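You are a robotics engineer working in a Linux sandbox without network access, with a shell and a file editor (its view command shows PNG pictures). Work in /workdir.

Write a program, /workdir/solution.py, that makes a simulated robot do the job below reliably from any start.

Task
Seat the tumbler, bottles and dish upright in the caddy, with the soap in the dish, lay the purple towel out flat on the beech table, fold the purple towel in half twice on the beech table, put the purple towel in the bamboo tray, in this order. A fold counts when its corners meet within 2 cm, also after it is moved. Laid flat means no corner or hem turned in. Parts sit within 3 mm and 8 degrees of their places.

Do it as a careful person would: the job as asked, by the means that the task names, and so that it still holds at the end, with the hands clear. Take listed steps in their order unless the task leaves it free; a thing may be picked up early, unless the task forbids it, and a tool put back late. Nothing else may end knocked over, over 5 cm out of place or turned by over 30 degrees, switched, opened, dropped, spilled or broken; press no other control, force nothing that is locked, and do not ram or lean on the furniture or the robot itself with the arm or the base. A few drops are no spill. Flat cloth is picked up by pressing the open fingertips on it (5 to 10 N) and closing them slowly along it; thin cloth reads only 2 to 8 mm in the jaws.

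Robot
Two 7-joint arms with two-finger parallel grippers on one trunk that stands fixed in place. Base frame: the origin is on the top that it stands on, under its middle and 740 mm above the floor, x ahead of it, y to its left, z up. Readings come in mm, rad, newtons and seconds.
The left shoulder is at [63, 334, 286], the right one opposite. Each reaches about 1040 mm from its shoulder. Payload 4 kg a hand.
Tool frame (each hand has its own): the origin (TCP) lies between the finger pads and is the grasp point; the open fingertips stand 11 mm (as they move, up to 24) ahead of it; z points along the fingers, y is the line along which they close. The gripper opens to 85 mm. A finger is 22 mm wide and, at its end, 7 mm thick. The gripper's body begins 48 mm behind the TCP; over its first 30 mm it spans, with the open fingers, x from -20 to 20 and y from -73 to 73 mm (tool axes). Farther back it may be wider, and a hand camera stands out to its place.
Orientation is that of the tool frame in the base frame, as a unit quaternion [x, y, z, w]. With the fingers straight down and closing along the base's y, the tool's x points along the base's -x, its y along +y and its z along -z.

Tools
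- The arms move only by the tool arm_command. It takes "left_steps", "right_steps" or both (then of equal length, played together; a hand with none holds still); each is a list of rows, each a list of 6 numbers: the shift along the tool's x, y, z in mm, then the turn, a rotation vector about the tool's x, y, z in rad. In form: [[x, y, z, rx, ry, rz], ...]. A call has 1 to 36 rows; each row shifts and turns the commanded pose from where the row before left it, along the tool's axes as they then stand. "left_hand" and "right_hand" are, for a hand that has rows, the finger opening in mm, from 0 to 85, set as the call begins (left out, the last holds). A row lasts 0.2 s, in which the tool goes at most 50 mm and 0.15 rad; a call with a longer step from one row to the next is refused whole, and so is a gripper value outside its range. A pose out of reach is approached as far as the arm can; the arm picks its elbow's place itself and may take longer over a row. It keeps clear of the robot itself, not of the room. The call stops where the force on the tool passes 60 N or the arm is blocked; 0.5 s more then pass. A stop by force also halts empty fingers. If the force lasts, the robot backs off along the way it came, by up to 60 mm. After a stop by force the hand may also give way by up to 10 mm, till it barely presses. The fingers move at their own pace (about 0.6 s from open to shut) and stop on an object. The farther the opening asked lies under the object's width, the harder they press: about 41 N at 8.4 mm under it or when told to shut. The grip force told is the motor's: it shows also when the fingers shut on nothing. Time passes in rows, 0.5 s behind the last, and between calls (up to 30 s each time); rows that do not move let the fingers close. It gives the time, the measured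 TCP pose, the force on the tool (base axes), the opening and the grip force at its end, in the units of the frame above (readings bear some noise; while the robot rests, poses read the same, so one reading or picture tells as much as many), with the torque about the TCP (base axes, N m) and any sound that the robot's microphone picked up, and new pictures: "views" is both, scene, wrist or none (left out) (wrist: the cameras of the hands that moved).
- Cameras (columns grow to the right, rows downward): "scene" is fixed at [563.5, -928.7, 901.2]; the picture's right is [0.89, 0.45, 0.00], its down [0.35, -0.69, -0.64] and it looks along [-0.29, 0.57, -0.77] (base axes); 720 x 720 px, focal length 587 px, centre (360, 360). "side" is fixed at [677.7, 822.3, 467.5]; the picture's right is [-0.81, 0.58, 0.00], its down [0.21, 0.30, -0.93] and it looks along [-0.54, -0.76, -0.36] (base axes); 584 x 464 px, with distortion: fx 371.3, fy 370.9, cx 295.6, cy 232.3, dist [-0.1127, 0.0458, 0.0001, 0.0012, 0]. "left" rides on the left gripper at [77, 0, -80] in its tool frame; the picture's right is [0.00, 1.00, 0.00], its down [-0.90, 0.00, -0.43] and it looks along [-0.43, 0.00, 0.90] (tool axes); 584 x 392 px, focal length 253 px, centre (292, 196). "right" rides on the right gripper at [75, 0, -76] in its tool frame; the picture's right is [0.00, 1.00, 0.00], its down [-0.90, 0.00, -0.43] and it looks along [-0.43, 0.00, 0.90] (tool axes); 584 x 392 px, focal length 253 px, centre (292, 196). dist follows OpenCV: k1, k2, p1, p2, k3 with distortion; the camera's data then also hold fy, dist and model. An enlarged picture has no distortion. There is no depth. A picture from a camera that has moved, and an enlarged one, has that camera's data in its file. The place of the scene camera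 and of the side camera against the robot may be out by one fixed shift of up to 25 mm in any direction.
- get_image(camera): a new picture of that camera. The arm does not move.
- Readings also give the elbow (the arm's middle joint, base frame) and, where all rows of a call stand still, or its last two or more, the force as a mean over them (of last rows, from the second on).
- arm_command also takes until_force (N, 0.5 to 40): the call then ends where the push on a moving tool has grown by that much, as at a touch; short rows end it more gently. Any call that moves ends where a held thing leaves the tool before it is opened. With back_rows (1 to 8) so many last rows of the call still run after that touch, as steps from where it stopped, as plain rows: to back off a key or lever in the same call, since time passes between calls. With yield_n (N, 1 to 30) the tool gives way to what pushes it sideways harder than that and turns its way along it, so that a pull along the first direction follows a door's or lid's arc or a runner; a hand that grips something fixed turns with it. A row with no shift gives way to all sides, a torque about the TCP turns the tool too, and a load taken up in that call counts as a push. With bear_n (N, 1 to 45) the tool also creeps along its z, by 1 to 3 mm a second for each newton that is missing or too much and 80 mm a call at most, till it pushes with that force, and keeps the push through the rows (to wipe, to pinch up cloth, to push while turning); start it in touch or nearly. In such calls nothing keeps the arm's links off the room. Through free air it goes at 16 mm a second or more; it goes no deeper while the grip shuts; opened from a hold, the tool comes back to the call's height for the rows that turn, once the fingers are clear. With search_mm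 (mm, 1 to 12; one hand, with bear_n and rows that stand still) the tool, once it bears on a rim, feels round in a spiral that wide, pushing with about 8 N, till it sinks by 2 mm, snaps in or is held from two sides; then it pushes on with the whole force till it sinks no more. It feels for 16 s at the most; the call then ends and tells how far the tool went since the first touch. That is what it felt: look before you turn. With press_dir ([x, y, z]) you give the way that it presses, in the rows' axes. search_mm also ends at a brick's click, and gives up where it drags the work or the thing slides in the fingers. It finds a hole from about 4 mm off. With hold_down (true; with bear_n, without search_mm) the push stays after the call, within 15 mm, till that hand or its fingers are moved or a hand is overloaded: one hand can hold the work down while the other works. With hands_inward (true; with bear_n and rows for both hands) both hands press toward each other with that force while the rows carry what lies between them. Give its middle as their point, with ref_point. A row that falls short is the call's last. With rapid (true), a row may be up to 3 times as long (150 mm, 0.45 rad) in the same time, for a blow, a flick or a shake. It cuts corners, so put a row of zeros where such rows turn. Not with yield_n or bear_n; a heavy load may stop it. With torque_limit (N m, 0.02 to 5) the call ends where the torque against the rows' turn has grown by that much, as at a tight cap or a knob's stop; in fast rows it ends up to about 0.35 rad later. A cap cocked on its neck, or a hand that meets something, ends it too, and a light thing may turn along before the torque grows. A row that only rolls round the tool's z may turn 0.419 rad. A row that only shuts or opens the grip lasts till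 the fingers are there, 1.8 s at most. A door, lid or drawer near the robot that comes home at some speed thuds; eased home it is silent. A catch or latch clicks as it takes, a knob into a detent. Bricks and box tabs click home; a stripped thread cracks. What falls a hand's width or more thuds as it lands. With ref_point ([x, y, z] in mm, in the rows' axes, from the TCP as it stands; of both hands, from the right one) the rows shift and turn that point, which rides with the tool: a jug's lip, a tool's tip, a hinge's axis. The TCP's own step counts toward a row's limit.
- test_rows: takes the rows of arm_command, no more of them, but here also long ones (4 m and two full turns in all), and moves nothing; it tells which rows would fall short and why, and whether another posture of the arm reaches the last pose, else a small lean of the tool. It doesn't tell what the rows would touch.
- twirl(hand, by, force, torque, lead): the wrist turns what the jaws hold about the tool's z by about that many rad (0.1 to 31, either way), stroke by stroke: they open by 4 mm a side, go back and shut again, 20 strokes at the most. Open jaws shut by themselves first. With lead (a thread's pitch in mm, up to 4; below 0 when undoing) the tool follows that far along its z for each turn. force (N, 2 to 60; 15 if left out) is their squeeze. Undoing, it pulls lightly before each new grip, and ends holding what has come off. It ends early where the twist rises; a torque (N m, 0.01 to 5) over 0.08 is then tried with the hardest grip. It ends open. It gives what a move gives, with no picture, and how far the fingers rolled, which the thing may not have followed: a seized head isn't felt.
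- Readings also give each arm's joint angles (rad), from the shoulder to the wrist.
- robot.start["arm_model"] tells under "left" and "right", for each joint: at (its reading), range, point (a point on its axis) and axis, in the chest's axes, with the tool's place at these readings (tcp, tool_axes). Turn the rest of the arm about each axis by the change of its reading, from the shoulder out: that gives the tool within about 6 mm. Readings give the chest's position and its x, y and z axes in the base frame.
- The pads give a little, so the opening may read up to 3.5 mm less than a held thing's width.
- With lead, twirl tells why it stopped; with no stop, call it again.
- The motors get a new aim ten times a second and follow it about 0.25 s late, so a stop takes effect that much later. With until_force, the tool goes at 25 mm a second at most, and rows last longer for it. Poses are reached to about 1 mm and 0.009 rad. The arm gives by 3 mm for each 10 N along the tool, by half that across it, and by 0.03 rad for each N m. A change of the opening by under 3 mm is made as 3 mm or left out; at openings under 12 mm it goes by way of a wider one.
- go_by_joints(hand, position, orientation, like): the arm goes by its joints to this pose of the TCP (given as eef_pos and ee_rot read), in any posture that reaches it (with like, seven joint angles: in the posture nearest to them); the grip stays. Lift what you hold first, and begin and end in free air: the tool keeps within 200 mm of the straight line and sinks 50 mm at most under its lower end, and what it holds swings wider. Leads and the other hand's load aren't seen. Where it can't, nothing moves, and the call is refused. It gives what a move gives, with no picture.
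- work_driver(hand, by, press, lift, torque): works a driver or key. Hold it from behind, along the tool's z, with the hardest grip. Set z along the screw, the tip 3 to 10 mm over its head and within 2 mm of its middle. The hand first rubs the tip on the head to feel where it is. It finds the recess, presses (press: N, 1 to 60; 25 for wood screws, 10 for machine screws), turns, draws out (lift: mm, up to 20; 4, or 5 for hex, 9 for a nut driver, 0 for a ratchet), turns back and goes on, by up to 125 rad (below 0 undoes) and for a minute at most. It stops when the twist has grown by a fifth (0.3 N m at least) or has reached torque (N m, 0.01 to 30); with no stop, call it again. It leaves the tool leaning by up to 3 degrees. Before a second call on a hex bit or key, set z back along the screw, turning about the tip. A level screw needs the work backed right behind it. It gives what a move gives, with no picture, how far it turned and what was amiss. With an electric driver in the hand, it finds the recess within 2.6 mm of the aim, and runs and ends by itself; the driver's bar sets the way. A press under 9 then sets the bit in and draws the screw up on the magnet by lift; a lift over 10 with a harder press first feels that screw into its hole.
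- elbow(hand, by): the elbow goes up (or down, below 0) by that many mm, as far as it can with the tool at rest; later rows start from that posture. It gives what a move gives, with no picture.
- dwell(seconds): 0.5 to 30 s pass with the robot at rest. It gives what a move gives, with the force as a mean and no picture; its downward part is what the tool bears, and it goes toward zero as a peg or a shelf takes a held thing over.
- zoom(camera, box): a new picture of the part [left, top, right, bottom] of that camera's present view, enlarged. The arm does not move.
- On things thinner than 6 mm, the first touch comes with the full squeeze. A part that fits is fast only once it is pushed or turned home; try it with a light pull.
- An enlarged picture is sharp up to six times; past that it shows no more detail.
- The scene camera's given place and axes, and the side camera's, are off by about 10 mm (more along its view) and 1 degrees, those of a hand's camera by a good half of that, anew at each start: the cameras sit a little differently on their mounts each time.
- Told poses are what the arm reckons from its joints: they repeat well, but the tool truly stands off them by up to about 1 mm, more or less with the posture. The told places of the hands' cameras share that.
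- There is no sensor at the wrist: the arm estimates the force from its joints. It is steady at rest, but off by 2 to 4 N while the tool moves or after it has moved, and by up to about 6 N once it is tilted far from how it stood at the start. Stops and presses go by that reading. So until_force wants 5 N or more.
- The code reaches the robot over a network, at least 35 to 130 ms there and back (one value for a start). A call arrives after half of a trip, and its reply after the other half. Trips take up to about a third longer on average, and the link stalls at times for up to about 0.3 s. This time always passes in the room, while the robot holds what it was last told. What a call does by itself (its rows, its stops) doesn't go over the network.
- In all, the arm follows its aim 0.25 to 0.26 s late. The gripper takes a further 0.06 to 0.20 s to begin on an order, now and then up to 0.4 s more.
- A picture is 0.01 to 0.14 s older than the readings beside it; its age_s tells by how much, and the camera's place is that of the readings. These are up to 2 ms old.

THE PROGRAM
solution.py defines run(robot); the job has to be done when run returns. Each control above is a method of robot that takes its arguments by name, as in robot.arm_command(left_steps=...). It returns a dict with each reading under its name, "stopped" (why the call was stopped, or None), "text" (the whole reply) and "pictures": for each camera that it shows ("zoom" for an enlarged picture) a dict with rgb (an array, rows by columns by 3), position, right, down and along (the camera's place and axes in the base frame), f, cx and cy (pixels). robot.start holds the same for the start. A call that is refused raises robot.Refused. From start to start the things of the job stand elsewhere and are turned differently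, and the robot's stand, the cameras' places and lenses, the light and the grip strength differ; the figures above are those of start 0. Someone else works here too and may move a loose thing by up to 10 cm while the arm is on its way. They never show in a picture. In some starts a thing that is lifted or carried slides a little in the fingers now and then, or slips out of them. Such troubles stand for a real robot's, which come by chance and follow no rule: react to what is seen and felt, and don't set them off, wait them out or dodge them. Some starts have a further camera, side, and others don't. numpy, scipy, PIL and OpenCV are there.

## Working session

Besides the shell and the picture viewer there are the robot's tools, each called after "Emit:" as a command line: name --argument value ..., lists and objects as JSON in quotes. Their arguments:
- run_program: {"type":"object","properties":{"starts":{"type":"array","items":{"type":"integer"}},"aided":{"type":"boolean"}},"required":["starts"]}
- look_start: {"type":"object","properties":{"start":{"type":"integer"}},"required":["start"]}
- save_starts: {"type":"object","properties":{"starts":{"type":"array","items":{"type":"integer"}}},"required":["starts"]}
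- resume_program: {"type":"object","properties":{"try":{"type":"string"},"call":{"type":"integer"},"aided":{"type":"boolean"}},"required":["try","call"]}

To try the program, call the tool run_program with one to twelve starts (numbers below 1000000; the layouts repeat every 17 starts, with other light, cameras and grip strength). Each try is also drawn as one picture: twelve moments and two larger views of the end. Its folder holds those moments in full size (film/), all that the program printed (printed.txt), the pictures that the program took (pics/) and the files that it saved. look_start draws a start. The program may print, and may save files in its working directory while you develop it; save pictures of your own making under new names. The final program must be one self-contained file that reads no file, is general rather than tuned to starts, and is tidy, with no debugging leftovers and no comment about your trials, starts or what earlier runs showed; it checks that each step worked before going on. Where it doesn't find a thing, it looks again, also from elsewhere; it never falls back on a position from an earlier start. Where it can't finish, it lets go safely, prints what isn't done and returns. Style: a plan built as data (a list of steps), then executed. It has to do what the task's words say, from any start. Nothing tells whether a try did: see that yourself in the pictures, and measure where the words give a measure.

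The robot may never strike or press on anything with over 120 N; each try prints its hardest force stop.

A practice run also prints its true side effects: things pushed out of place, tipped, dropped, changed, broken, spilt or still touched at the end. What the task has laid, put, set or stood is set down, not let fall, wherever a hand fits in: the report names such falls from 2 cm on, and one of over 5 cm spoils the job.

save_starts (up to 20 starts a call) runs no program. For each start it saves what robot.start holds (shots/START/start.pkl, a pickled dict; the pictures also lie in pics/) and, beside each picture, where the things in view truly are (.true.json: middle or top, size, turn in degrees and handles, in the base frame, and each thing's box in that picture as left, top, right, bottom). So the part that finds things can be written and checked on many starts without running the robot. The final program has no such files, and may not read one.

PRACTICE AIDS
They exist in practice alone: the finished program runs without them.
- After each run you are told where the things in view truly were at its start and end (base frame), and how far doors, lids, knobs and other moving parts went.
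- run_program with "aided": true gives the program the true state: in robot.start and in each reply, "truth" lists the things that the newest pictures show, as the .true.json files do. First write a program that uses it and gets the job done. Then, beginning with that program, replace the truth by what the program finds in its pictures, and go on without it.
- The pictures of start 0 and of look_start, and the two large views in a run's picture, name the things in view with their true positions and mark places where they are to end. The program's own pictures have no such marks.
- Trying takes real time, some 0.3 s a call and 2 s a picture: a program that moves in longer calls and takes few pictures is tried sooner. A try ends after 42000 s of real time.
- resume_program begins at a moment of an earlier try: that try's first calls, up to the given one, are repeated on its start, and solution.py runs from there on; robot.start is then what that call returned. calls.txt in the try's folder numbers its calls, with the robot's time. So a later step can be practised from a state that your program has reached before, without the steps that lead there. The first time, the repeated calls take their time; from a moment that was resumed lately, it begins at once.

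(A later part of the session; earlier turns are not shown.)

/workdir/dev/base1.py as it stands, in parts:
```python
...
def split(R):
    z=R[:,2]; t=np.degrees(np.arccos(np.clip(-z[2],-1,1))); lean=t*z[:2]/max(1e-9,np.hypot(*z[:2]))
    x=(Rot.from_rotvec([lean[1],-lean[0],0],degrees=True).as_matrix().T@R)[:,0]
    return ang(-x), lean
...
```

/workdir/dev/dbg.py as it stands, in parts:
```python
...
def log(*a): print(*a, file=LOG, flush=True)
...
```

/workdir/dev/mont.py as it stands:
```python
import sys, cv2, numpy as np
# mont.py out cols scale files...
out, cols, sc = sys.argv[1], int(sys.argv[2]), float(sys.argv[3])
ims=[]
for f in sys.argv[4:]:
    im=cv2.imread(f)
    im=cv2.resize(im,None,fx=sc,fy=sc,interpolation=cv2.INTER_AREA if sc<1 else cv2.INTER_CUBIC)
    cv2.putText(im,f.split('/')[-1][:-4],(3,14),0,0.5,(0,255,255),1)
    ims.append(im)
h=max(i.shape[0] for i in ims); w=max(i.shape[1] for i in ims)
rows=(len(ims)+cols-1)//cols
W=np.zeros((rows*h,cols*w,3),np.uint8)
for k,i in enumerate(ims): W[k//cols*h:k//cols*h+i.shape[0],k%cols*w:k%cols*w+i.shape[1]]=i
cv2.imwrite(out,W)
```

Emit:
run_program --starts '[0,1,2,3,4,5]' --aided true

```text
start 0: the program ran to its end; ended at 89 s after 38 calls; force stops 0; side effects: none; picture: runs/009_start0/film.png
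truly, at the start (base frame, mm): bamboo caddy middle [273.0, -367.0, 22.0], turned -72.0 degrees; teal tumbler middle [206.0, -563.0, 50.0], turned -65.0 degrees; travel bottle middle [280.0, -485.0, 47.0], turned 92.0 degrees; travel bottle middle [292.0, -544.0, 47.0], turned 147.0 degrees; travel bottle middle [409.0, -617.0, 15.0], turned -173.0 degrees; china soap dish middle [474.0, -509.0, 15.0], turned 9.0 degrees; pink guest soap middle [357.0, -483.0, 20.0], turned 92.0 degrees; purple towel middle [302.0, -131.0, 22.0], its own corners [[408.0, -120.0, 3.0], [247.0, -200.0, 3.0], [180.0, -143.0, 14.0], [431.0, -62.0, 5.0]], 25% lying open; beech table top [180.0, -105.0, 0.0], turned 90.0 degrees; towel tray top [390.0, 270.0, 6.0], turned 80.0 degrees
truly, at the end (base frame, mm): bamboo caddy middle [273.0, -367.0, 22.0], turned -72.0 degrees; teal tumbler middle [206.0, -563.0, 50.0], turned -65.0 degrees; travel bottle middle [280.0, -485.0, 47.0], turned 92.0 degrees; travel bottle middle [292.0, -544.0, 47.0], turned 147.0 degrees; travel bottle middle [409.0, -617.0, 15.0], turned -173.0 degrees; china soap dish middle [474.0, -509.0, 15.0], turned 9.0 degrees; pink guest soap middle [357.0, -483.0, 20.0], turned 92.0 degrees; purple towel middle [353.0, -36.0, 28.0], its own corners [[326.0, 48.0, 3.0], [330.0, -48.0, 4.0], [376.0, -17.0, 3.0], [317.0, -91.0, 3.0]], 18% lying open; beech table top [180.0, -105.0, 0.0], turned 90.0 degrees; towel tray top [390.0, 270.0, 6.0], turned 80.0 degrees; grey parts board middle [331.0, -464.0, 3.0], turned 92.0 degrees; bamboo tray middle [390.0, 270.0, 18.0], turned 80.0 degrees
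trouble stopped in row 7 (right hand): the arm was blocked (hand on 
trouble stopped in row 5 (left hand): the arm was blocked (hand on t
trouble stopped in row 5 (left hand): the arm was blocked (hand on t
trouble no clean corner came out
not flat

start 1: the program crashed; ended at 144 s after 54 calls; force stops 1, the hardest at 61 N; side effects: purple towel is still touched; picture: runs/009_start1/film.png
truly, at the start (base frame, mm): bamboo caddy middle [273.0, -390.0, 22.0], turned -100.0 degrees; teal tumbler middle [225.0, -599.0, 47.0], turned 7.0 degrees; travel bottle middle [302.0, -490.0, 47.0], turned 90.0 degrees; travel bottle middle [388.0, -548.0, 47.0], turned 101.0 degrees; travel bottle middle [498.0, -631.0, 15.0], turned -6.0 degrees; china soap dish middle [471.0, -516.0, 15.0], turned 90.0 degrees; pink guest soap middle [379.0, -491.0, 20.0], turned 90.0 degrees; purple towel middle [302.0, -131.0, 22.0], its own corners [[408.0, -120.0, 3.0], [247.0, -200.0, 3.0], [180.0, -142.0, 14.0], [431.0, -62.0, 5.0]], 25% lying open; beech table top [180.0, -105.0, 0.0], turned 90.0 degrees; towel tray top [395.0, 253.0, 6.0], turned 91.0 degrees; grey parts board middle [354.0, -470.0, 3.0], turned 90.0 degrees
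truly, at the end (base frame, mm): bamboo caddy middle [273.0, -390.0, 22.0], turned -100.0 degrees; teal tumbler middle [225.0, -599.0, 47.0], turned 7.0 degrees; travel bottle middle [302.0, -490.0, 47.0], turned 90.0 degrees; travel bottle middle [388.0, -548.0, 47.0], turned 101.0 degrees; travel bottle middle [498.0, -631.0, 15.0], turned -6.0 degrees; china soap dish middle [471.0, -516.0, 15.0], turned 90.0 degrees; pink guest soap middle [379.0, -491.0, 20.0], turned 90.0 degrees; purple towel middle [350.0, 230.0, 88.0], its own corners [[384.0, 190.0, 50.0], [432.0, 97.0, 3.0], [386.0, 220.0, 45.0], [374.0, 231.0, 129.0]], 19% lying open; beech table top [180.0, -105.0, 0.0], turned 90.0 degrees; towel tray top [395.0, 253.0, 6.0], turned 91.0 degrees; bamboo tray middle [395.0, 253.0, 18.0], turned 91.0 degrees; blue tap head middle [320.0, 215.0, -176.0], turned 90.0 degrees; grey parts board middle [354.0, -470.0, 3.0], turned 90.0 degrees; red ceramic valve middle [320.0, 145.0, -166.0], turned 90.0 degrees; black seat seal middle [320.0, 80.0, -184.0], turned 90.0 degrees
trouble stopped in row 14 (left hand): the held thing left the tool;
trouble no free corner lies next to the held one
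trouble no free corner lies next to the held one
trouble stopped in row 19 (left hand): the force on the tool passed 
Traceback (most recent call last):
  File "solution.py", line 658, in flatten
    w.take_rim(TOWARD + 137 * attempt); w.take_corner()
                                        ~~~~~~~~~~~~~^^
  File "solution.py", line 514, in take_corner
    self.pinch_point(RIGHT, find)
    ~~~~~~~~~~~~~~~~^^^^^^^^^^^^^
  File "solution.py", line 483, in pinch_point
    self.pinch(self.grip_at(hand, outline, index), opening, thickness, force)
    ~~~~~~~~~~^^^^^^^^^^^^^^^^^^^^^^^^^^^^^^^^^^^^^^^^^^^^^^^^^^^^^^^^^^^^^^^
  File "solution.py", line 449, in pinch
    self.arms.move(paths, openings={hand: opening for hand in grips})
    ~~~~~~~~~~~~~~^^^^^^^^^^^^^^^^^^^^^^^^^^^^^^^^^^^^^^^^^^^^^^^^^^^
  File "solution.py", line 190, in move
    raise Trouble(stopped)
<run_path>.Trouble: stopped in row 19 (left hand): the force on the tool passed its limit at 61 N (the readings are from after the stop) (hand on the other arm); the commanded pose is now the measured one

During handling of the above exception, another exception occurred:

Traceback (most recent call last):
  File "solution.py", line 693, in run
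    o = flatten(w)
  File "solution.py", line 673, in flatten
    log('TROUBLE', t); print('trouble', str(t)[:60]); arms.view('scene'); w.put_down()
                                                                          ~~~~~~~~~~^^
  File "solution.py", line 610, in put_down
    arms.move({hand: [arms.at_height(hand, max(arms.position(hand)[2], 200)), self.park(hand)]},
    ~~~~~~~~~^^^^^^^^^^^^^^^^^^^^^^^^^^^^^^^^^^^^^^^^^^^^^^^^^^^^^^^^^^^^^^^^^^^^^^^^^^^^^^^^^^^
  File "solution.py", line 193, in move
    raise Trouble(f'the {hand} hand fell short of {np.round(p[-1, :3])}')
<run_path>.Trouble: the right hand fell short of [ 380. -419.  330.]

start 2: the program ran to its end; ended at 236 s after 93 calls; force stops 0; side effects: none; picture: runs/009_start2/film.png
truly, at the start (base frame, mm): bamboo caddy middle [384.0, -378.0, 22.0], turned 85.0 degrees; teal tumbler middle [220.0, -476.0, 50.0], turned 62.0 degrees; travel bottle middle [325.0, -457.0, 47.0], turned 85.0 degrees; travel bottle middle [421.0, -540.0, 47.0], turned -1.0 degrees; travel bottle middle [367.0, -536.0, 47.0], turned -9.0 degrees; china soap dish middle [525.0, -496.0, 15.0], turned 113.0 degrees; pink guest soap middle [402.0, -464.0, 20.0], turned 85.0 degrees; purple towel middle [302.0, -131.0, 22.0], its own corners [[408.0, -120.0, 3.0], [247.0, -200.0, 3.0], [180.0, -143.0, 14.0], [431.0, -62.0, 5.0]], 25% lying open; beech table top [180.0, -105.0, 0.0], turned 90.0 degrees; towel tray top [380.0, 256.0, 6.0], turned 88.0 degrees; grey parts board middle [378.0, -442.0, 3.0], turned 85.0 degrees; bamboo tray middle [380.0, 256.0, 18.0], turned 88.0 degrees
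truly, at the end (base frame, mm): bamboo caddy middle [384.0, -378.0, 22.0], turned 85.0 degrees; teal tumbler middle [220.0, -476.0, 50.0], turned 62.0 degrees; travel bottle middle [325.0, -457.0, 47.0], turned 85.0 degrees; travel bottle middle [421.0, -540.0, 47.0], turned -1.0 degrees; travel bottle middle [367.0, -536.0, 47.0], turned -9.0 degrees; china soap dish middle [525.0, -496.0, 15.0], turned 113.0 degrees; pink guest soap middle [402.0, -464.0, 20.0], turned 85.0 degrees; purple towel middle [358.0, -107.0, 31.0], its own corners [[347.0, -186.0, 5.0], [419.0, -87.0, 55.0], [398.0, -58.0, 29.0], [413.0, -19.0, 7.0]], 17% lying open; beech table top [180.0, -105.0, 0.0], turned 90.0 degrees; towel tray top [380.0, 256.0, 6.0], turned 88.0 degrees; bamboo tray middle [380.0, 256.0, 18.0], turned 88.0 degrees; grey parts board middle [378.0, -442.0, 3.0], turned 85.0 degrees; green parts board middle [230.0, -105.0, -180.0], turned 90.0 degrees
trouble no free corner lies next to the held one
trouble the left hand fell short of [ 465. -223.   25.]
trouble the left hand fell short of [ 465. -223.   25.]
trouble no free corner lies next to the held one
trouble no free corner lies next to the held one
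trouble no free corner lies next to the held one
not flat

start 3: the program ran to its end; ended at 214 s after 87 calls; force stops 0; side effects: none; picture: runs/009_start3/film.png
truly, at the start (base frame, mm): bamboo caddy middle [319.0, -377.0, 22.0], turned 66.0 degrees; teal tumbler middle [243.0, -520.0, 50.0], turned 90.0 degrees; travel bottle middle [244.0, -629.0, 15.0], turned 175.0 degrees; travel bottle middle [322.0, -598.0, 41.0], turned 22.0 degrees; travel bottle middle [313.0, -526.0, 47.0], turned -18.0 degrees; china soap dish middle [413.0, -574.0, 15.0], turned 148.0 degrees; pink guest soap middle [529.0, -596.0, 16.0], turned -77.0 degrees; purple towel middle [302.0, -131.0, 22.0], its own corners [[408.0, -120.0, 3.0], [247.0, -200.0, 3.0], [180.0, -143.0, 14.0], [431.0, -62.0, 5.0]], 25% lying open; beech table top [180.0, -105.0, 0.0], turned 90.0 degrees; towel tray top [399.0, 254.0, 6.0], turned 91.0 degrees; boot dryer key middle [-136.0, -840.0, 190.0], slid to -0.0 (shut 0.0, open 4.0); grey parts board middle [368.0, -474.0, 3.0], turned 90.0 degrees; bamboo tray middle [399.0, 254.0, 18.0], turned 91.0 degrees
truly, at the end (base frame, mm): bamboo caddy middle [319.0, -377.0, 22.0], turned 66.0 degrees; teal tumbler middle [243.0, -520.0, 50.0], turned 90.0 degrees; travel bottle middle [244.0, -629.0, 15.0], turned 175.0 degrees; travel bottle middle [322.0, -598.0, 41.0], turned 22.0 degrees; travel bottle middle [313.0, -526.0, 47.0], turned -18.0 degrees; china soap dish middle [413.0, -574.0, 15.0], turned 148.0 degrees; pink guest soap middle [529.0, -596.0, 16.0], turned -77.0 degrees; purple towel middle [261.0, -27.0, 8.0], its own corners [[530.0, -108.0, 3.0], [48.0, -173.0, 3.0], [115.0, 9.0, 53.0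], [373.0, 96.0, 3.0]], 70% lying open; beech table top [180.0, -105.0, 0.0], turned 90.0 degrees; towel tray top [399.0, 254.0, 6.0], turned 91.0 degrees; bamboo tray middle [399.0, 254.0, 18.0], turned 91.0 degrees
truly, parts that move: boot dryer key slides from 0 (shut) to 4 (open) mm: -0 at the start, -0 to -0 on the way, -0 at the end
trouble no free corner lies next to the held one
trouble no free corner lies next to the held one
trouble no free corner lies next to the held one
edge 300.0
not flat

start 4: the program crashed; ended at 156 s after 56 calls; force stops 0; side effects: purple towel is still touched; picture: runs/009_start4/film.png
truly, at the start (base frame, mm): bamboo caddy middle [351.0, -465.0, 22.0], turned 88.0 degrees; teal tumbler middle [221.0, -568.0, 50.0], turned 88.0 degrees; travel bottle middle [398.0, -678.0, 41.0], turned -75.0 degrees; travel bottle middle [373.0, -626.0, 47.0], turned 178.0 degrees; travel bottle middle [349.0, -544.0, 47.0], turned 53.0 degrees; china soap dish middle [510.0, -590.0, 14.0], turned 12.0 degrees; pink guest soap middle [87.0, -694.0, 14.0], turned -4.0 degrees; purple towel middle [302.0, -231.0, 22.0], its own corners [[408.0, -220.0, 3.0], [247.0, -300.0, 3.0], [180.0, -243.0, 14.0], [431.0, -162.0, 5.0]], 25% lying open; beech table top [180.0, -205.0, 0.0], turned 90.0 degrees; towel tray top [400.0, 165.0, 6.0], turned 92.0 degrees; bamboo tray middle [400.0, 165.0, 18.0], turned 92.0 degrees; grey parts board middle [348.0, -529.0, 3.0], turned 88.0 degrees; boot dryer key middle [-136.0, -940.0, 190.0], slid to -0.0 (shut 0.0, open 4.0)
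truly, at the end (base frame, mm): bamboo caddy middle [351.0, -465.0, 22.0], turned 88.0 degrees; teal tumbler middle [221.0, -568.0, 50.0], turned 88.0 degrees; travel bottle middle [398.0, -678.0, 41.0], turned -75.0 degrees; travel bottle middle [373.0, -626.0, 47.0], turned 178.0 degrees; travel bottle middle [349.0, -544.0, 47.0], turned 53.0 degrees; china soap dish middle [510.0, -590.0, 14.0], turned 12.0 degrees; pink guest soap middle [87.0, -694.0, 14.0], turned -4.0 degrees; purple towel middle [382.0, 96.0, 87.0], its own corners [[396.0, 190.0, 179.0], [293.0, -57.0, 3.0], [458.0, -59.0, 3.0], [411.0, 120.0, 72.0]], 26% lying open; beech table top [180.0, -205.0, 0.0], turned 90.0 degrees; towel tray top [400.0, 165.0, 6.0], turned 92.0 degrees; bamboo tray middle [400.0, 165.0, 18.0], turned 92.0 degrees; green parts board middle [230.0, -205.0, -180.0], turned 90.0 degrees
truly, parts that move: boot dryer key slides from 0 (shut) to 4 (open) mm: -0 at the start, -0 to -0 on the way, -0 at the end
trouble stopped in row 12 (left hand): the held thing left the tool;
trouble the left hand holds no cloth
trouble the left hand holds no cloth
trouble the right hand fell short of [444. -22.  25.]
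Traceback (most recent call last):
  File "solution.py", line 658, in flatten
    w.take_rim(TOWARD + 137 * attempt); w.take_corner()
                                        ~~~~~~~~~~~~~^^
  File "solution.py", line 514, in take_corner
    self.pinch_point(RIGHT, find)
    ~~~~~~~~~~~~~~~~^^^^^^^^^^^^^
  File "solution.py", line 483, in pinch_point
    self.pinch(self.grip_at(hand, outline, index), opening, thickness, force)
    ~~~~~~~~~~^^^^^^^^^^^^^^^^^^^^^^^^^^^^^^^^^^^^^^^^^^^^^^^^^^^^^^^^^^^^^^^
  File "solution.py", line 449, in pinch
    self.arms.move(paths, openings={hand: opening for hand in grips})
    ~~~~~~~~~~~~~~^^^^^^^^^^^^^^^^^^^^^^^^^^^^^^^^^^^^^^^^^^^^^^^^^^^
  File "solution.py", line 193, in move
    raise Trouble(f'the {hand} hand fell short of {np.round(p[-1, :3])}')
<run_path>.Trouble: the right hand fell short of [444. -22.  25.]

During handling of the above exception, another exception occurred:

Traceback (most recent call last):
  File "solution.py", line 693, in run
    o = flatten(w)
  File "solution.py", line 673, in flatten
    log('TROUBLE', t); print('trouble', str(t)[:60]); arms.view('scene'); w.put_down()
                                                                          ~~~~~~~~~~^^
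  File "solution.py", line 610, in put_down
    arms.move({hand: [arms.at_height(hand, max(arms.position(hand)[2], 200)), self.park(hand)]},
    ~~~~~~~~~^^^^^^^^^^^^^^^^^^^^^^^^^^^^^^^^^^^^^^^^^^^^^^^^^^^^^^^^^^^^^^^^^^^^^^^^^^^^^^^^^^^
  File "solution.py", line 193, in move
    raise Trouble(f'the {hand} hand fell short of {np.round(p[-1, :3])}')
<run_path>.Trouble: the right hand fell short of [ 380. -512.  330.]

start 5: the program crashed; ended at 35 s after 14 calls; force stops 0; side effects: purple towel is still touched; picture: runs/009_start5/film.png
truly, at the start (base frame, mm): bamboo caddy middle [277.0, -403.0, 22.0], turned 101.0 degrees; teal tumbler middle [189.0, -601.0, 48.0], turned -87.0 degrees; travel bottle middle [277.0, -512.0, 47.0], turned 110.0 degrees; travel bottle middle [311.0, -570.0, 47.0], turned 101.0 degrees; travel bottle middle [498.0, -469.0, 47.0], turned -6.0 degrees; china soap dish middle [471.0, -573.0, 14.0], turned -66.0 degrees; pink guest soap middle [374.0, -494.0, 20.0], turned 101.0 degrees; purple towel middle [302.0, -131.0, 22.0], its own corners [[408.0, -120.0, 3.0], [247.0, -200.0, 3.0], [180.0, -143.0, 14.0], [431.0, -62.0, 5.0]], 25% lying open; beech table top [180.0, -105.0, 0.0], turned 90.0 degrees; towel tray top [402.0, 273.0, 6.0], turned 94.0 degrees; grey parts board middle [345.0, -480.0, 3.0], turned 101.0 degrees; bamboo tray middle [402.0, 273.0, 18.0], turned 94.0 degrees
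truly, at the end (base frame, mm): bamboo caddy middle [277.0, -403.0, 22.0], turned 101.0 degrees; teal tumbler middle [189.0, -601.0, 48.0], turned -87.0 degrees; travel bottle middle [277.0, -512.0, 47.0], turned 110.0 degrees; travel bottle middle [311.0, -570.0, 47.0], turned 101.0 degrees; travel bottle middle [498.0, -469.0, 47.0], turned -6.0 degrees; china soap dish middle [471.0, -573.0, 14.0], turned -66.0 degrees; pink guest soap middle [374.0, -494.0, 20.0], turned 101.0 degrees; purple towel middle [401.0, 202.0, 85.0], its own corners [[415.0, 41.0, 5.0], [323.0, 153.0, 40.0], [364.0, 208.0, 137.0], [431.0, 87.0, 3.0]], 20% lying open; beech table top [180.0, -105.0, 0.0], turned 90.0 degrees; towel tray top [402.0, 273.0, 6.0], turned 94.0 degrees; bamboo tray middle [402.0, 273.0, 18.0], turned 94.0 degrees
trouble the right hand fell short of [401.  80.  25.]
Traceback (most recent call last):
  File "solution.py", line 658, in flatten
    w.take_rim(TOWARD + 137 * attempt); w.take_corner()
                                        ~~~~~~~~~~~~~^^
  File "solution.py", line 514, in take_corner
    self.pinch_point(RIGHT, find)
    ~~~~~~~~~~~~~~~~^^^^^^^^^^^^^
  File "solution.py", line 483, in pinch_point
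    self.pinch(self.grip_at(hand, outline, index), opening, thickness, force)
    ~~~~~~~~~~^^^^^^^^^^^^^^^^^^^^^^^^^^^^^^^^^^^^^^^^^^^^^^^^^^^^^^^^^^^^^^^
  File "solution.py", line 449, in pinch
    self.arms.move(paths, openings={hand: opening for hand in grips})
    ~~~~~~~~~~~~~~^^^^^^^^^^^^^^^^^^^^^^^^^^^^^^^^^^^^^^^^^^^^^^^^^^^
  File "solution.py", line 193, in move
    raise Trouble(f'the {hand} hand fell short of {np.round(p[-1, :3])}')
<run_path>.Trouble: the right hand fell short of [401.  80.  25.]

During handling of the above exception, another exception occurred:

Traceback (most recent call last):
  File "solution.py", line 693, in run
    o = flatten(w)
  File "solution.py", line 673, in flatten
    log('TROUBLE', t); print('trouble', str(t)[:60]); arms.view('scene'); w.put_down()
                                                                          ~~~~~~~~~~^^
  File "solution.py", line 610, in put_down
    arms.move({hand: [arms.at_height(hand, max(arms.position(hand)[2], 200)), self.park(hand)]},
    ~~~~~~~~~^^^^^^^^^^^^^^^^^^^^^^^^^^^^^^^^^^^^^^^^^^^^^^^^^^^^^^^^^^^^^^^^^^^^^^^^^^^^^^^^^^^
  File "solution.py", line 193, in move
    raise Trouble(f'the {hand} hand fell short of {np.round(p[-1, :3])}')
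<run_path>.Trouble: the right hand fell short of [ 380. -418.  330.]
```

```bash
cd /workdir
f(){ grep -v -E 'PIC|_release|SEAM' runs/009_start$1/log.txt | sed -n "$2p" | sed -E 's/take_//g; s/flatten_//; s/, /,/g' | cut -c1-165; }; echo == 0; f 0 4,20;  echo == 1; f 1 4,7; echo == 5; f 5 4,9; echo == 3; f 3 48,66
```

```text
== 0
006_pinch_point_pinch t15 L[230,-153,34]w60.7F7 ([[408,-120,3],[248,-200,3],[168,-131,22],[431,-62,5]],0.26)  
007_pinch_point_pinch t17 L[231,-152,40]w16.3F11 ([[408,-121,3],[251,-204,3],[167,-138,25],[432,-62,5]],0.26)  
008_corner t25 L[387,93,286]w13.6F3 ([[427,10,6],[340,110,122],[402,154,279],[409,12,3]],0.12)  
009_corner t26 L[387,197,193]w13.6F2 ([[421,9,8],[341,211,28],[402,259,186],[417,17,3]],0.18)  
010_find_look t29 R[390,-124,280]w85.1F3 ([[421,9,8],[343,212,28],[402,258,187],[417,17,3]],0.18)  
012_pinch_point_pinch t33 R[410,41,25]w60.5F2 ([[415,3,6],[341,210,29],[402,258,187],[419,18,3]],0.19)  
013_pinch_point_pinch t38 R[410,43,30]w6.4F8 ([[429,13,15],[342,210,29],[402,258,187],[426,22,3]],0.17)  
014_corner t40 R[408,38,245]w6.0F23 ([[429,10,235],[353,154,53],[404,255,195],[433,28,215]],0.15)  
015_corner t42 L[391,195,205]w85.1F21 ([[430,11,235],[331,108,3],[446,268,9],[432,29,213]],0.2)  
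016_opposite_corner t44 L[370,168,300]w85.1F8 R[415,11,343]w4.8F6 ([[437,-16,335],[295,116,3],[458,251,9],[440,4,315]],0.23) STOP stopped in row 7 (right hand): the 
TROUBLE stopped in row 7 (right hand): the arm was blocked (hand on the other arm); the commanded pose is now the measured one
017_opposite_corner t45 L[362,174,334]w85.1F4 R[414,20,380]w4.8F5 ([[435,-7,372],[284,107,8],[472,215,9],[437,13,348]],0.22) STOP stopped in row 5 (left hand): the a
TROUBLE stopped in row 5 (left hand): the arm was blocked (hand on the other arm); the commanded pose is now the measured one
TROUBLE stopped in row 5 (left hand): the arm was blocked (hand on the other arm); the commanded pose is now the measured one
019_put_down t47 L[376,258,330]w85.1F4 ([[436,-8,381],[302,125,25],[476,210,9],[439,12,362]],0.21)  
020_put_down t50 R[354,-77,85]w4.8F2 ([[375,-102,76],[260,-44,11],[473,-34,3],[377,-84,64]],0.15)  
023_survey_look t55 L[380,260,330]w85.1F2 R[320,-70,340]w84.9F2 ([[359,-138,6],[258,-37,7],[473,-34,3],[372,-130,31]],0.17)  
== 1
006_pinch_point_pinch t15 L[216,-172,34]w60.4F1 ([[408,-120,3],[247,-200,3],[175,-142,7],[431,-62,5]],0.25)  
007_pinch_point_pinch t18 L[216,-173,33]w10.0F8 ([[410,-119,3],[253,-205,3],[192,-165,8],[433,-61,5]],0.25)  
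008_corner t26 L[390,98,274]w8.4F1 ([[416,-206,3],[397,28,117],[382,83,224],[338,-93,4]],0.24)  
009_corner t27 L[391,201,197]w8.4F1 ([[415,-169,3],[401,116,53],[380,186,148],[338,-62,5]],0.31)  
== 5
006_pinch_point_pinch t15 L[225,-166,34]w60.4F4 ([[408,-121,3],[247,-199,3],[172,-141,7],[431,-62,4]],0.25)  
007_pinch_point_pinch t17 L[224,-165,37]w13.3F10 ([[409,-126,3],[241,-190,5],[190,-160,6],[431,-62,5]],0.24)  
008_corner t25 L[389,103,273]w10.0F3 ([[421,33,3],[370,28,111],[370,87,220],[429,88,3]],0.13)  
009_corner t26 L[390,213,196]w10.0F3 ([[415,40,5],[326,147,46],[368,198,144],[430,87,3]],0.19)  
010_find_look t30 R[389,-110,280]w85.2F2 ([[415,40,5],[325,148,45],[368,198,144],[430,87,3]],0.19)  
012_pinch_point_pinch t34 R[415,79,134]w60.0F37 ([[415,41,5],[323,156,33],[359,212,127],[431,87,4]],0.2)  
== 3
065_corner t157 L[389,202,197]w85.2F3 ([[377,269,38],[398,-108,239],[422,-90,3],[411,285,9]],0.35)  
066_opposite_corner t159 L[380,264,330]w85.2F2 R[390,-67,480]w4.0F3 ([[470,-58,4],[378,-103,460],[364,-71,226],[424,147,41]],0.17)  
067_opposite_corner t164 R[390,-264,270]w4.0F1 ([[424,-92,3],[385,-303,246],[365,-318,14],[464,119,9]],0.32)  
068_find_look t166 L[390,66,279]w85.2F2 ([[424,-92,3],[385,-303,246],[377,-317,13],[464,119,9]],0.32)  
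070_pinch_point_pinch t170 L[469,83,29]w60.5F2 ([[424,-92,3],[385,-303,246],[377,-317,13],[464,119,9]],0.32)  
071_pinch_point_pinch t175 L[470,82,28]w6.5F9 ([[420,-90,3],[385,-303,246],[372,-309,11],[464,113,21]],0.31)  
072_opposite_corner t176 L[469,83,127]w6.5F2 ([[416,-63,3],[385,-303,245],[363,-294,8],[463,113,120]],0.31)  
073_next_corner t183 L[405,231,95]w6.0F4 R[549,-213,96]w4.0F1 ([[257,105,10],[559,-250,73],[356,-182,7],[390,258,88]],0.49)  
076_find_look t189 L[344,-35,300]w85.2F2 ([[257,105,8],[559,-250,73],[356,-182,7],[408,266,10]],0.5)  
078_pinch_point_pinch t194 L[391,-153,26]w60.0F4 ([[257,105,8],[559,-250,74],[357,-183,7],[408,266,10]],0.5)  
079_pinch_point_pinch t198 L[392,-155,27]w4.8F8 ([[257,104,8],[559,-250,74],[355,-174,24],[407,265,10]],0.48)  
EDGE 300.0
080_lay_flat t199 L[392,-153,145]w4.8F3 R[549,-212,150]w4.0F2 ([[263,82,8],[559,-250,128],[356,-172,142],[401,244,9]],0.48)  
081_lay_flat t203 L[608,38,521]w4.8F16 R[606,-176,521]w4.0F13 ([[672,-150,40],[583,-196,487],[629,4,538],[608,-51,68]],0.1)  
083_lay_flat t209 L[96,40,40]w4.8F28 R[98,-172,34]w4.0F23 ([[542,-110,3],[65,-203,17],[125,8,41],[382,93,3]],0.67)  
086_survey_look t214 L[380,262,331]w59.5F1 R[320,-68,339]w85.2F1 ([[530,-108,3],[48,-173,3],[115,9,53],[373,96,3]],0.7)  
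RECT (array([279.7,-46.8]),array([1. ,0.1]),array([500.7,250.9])) 105655.93583774014 2 ([[530,-108,3],[48,-173,3],[115,9,53],[373,96,3]],0.7)
```

```bash
cd /workdir; python - <<'E'
import glob,re
fs=[]
for s in range(6):
    L=open(f'runs/009_start{s}/log.txt').read().split('\n')
    for i,l in enumerate(L):
        if 'PIC left' in l and any('next_corner_release' in x for x in L[i-3:i]): fs.append(f'runs/009_start{s}/'+l.split()[0]+'.png')
print(fs); open('/tmp/fs','w').write(' '.join(fs))
E
sed -i "s#f.split('/')\[-1\]\[:-4\]#'/'.join(f.split('/')[-2:])[4:-4]#" dev/mont.py; python dev/mont.py /tmp/m.png 4 0.72 $(cat /tmp/fs)
```

```text
['runs/009_start1/035_find_look.png', 'runs/009_start2/027_find_look.png', 'runs/009_start2/039_find_look.png', 'runs/009_start2/076_find_look.png', 'runs/009_start2/088_find_look.png', 'runs/009_start3/027_find_look.png', 'runs/009_start3/045_find_look.png', 'runs/009_start3/077_find_look.png']
```

View /tmp/m.png

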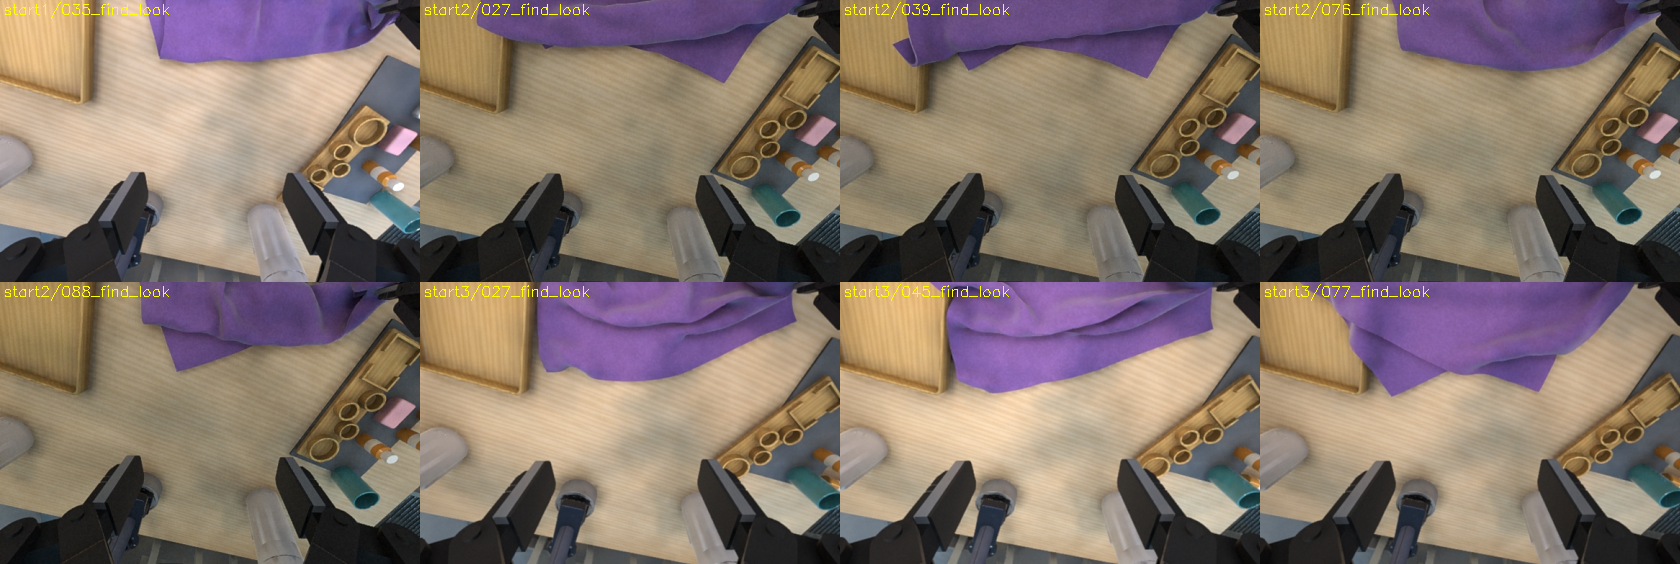

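```bash
cd /workdir && ls dev runs | head -100 && wc -l dev/*.py
```

```text
dev:
base0.py
base1.py
crop.py
dbg.py
fake.py
mont.py
p1_core.py
p3_towel.py
x8.py
x9.py

runs:
002_start0
003_start0
004_start0
004_start1
004_start10
004_start11
004_start2
004_start3
004_start4
004_start5
004_start6
004_start7
004_start8
004_start9
005_start0
005_start1
005_start2
005_start3
005_start5
005_start6
006_start0
006_start1
006_start2
006_start3
006_start5
006_start6
007_start0
007_start1
007_start2
007_start3
007_start5
007_start6
008_start0
008_start1
008_start2
008_start3
008_start4
008_start5
009_start0
009_start1
009_start2
009_start3
009_start4
009_start5
   62 dev/base0.py
  113 dev/base1.py
   20 dev/crop.py
   34 dev/dbg.py
   34 dev/fake.py
   14 dev/mont.py
  265 dev/p1_core.py
  351 dev/p3_towel.py
   86 dev/x8.py
   86 dev/x9.py
 1065 total
```

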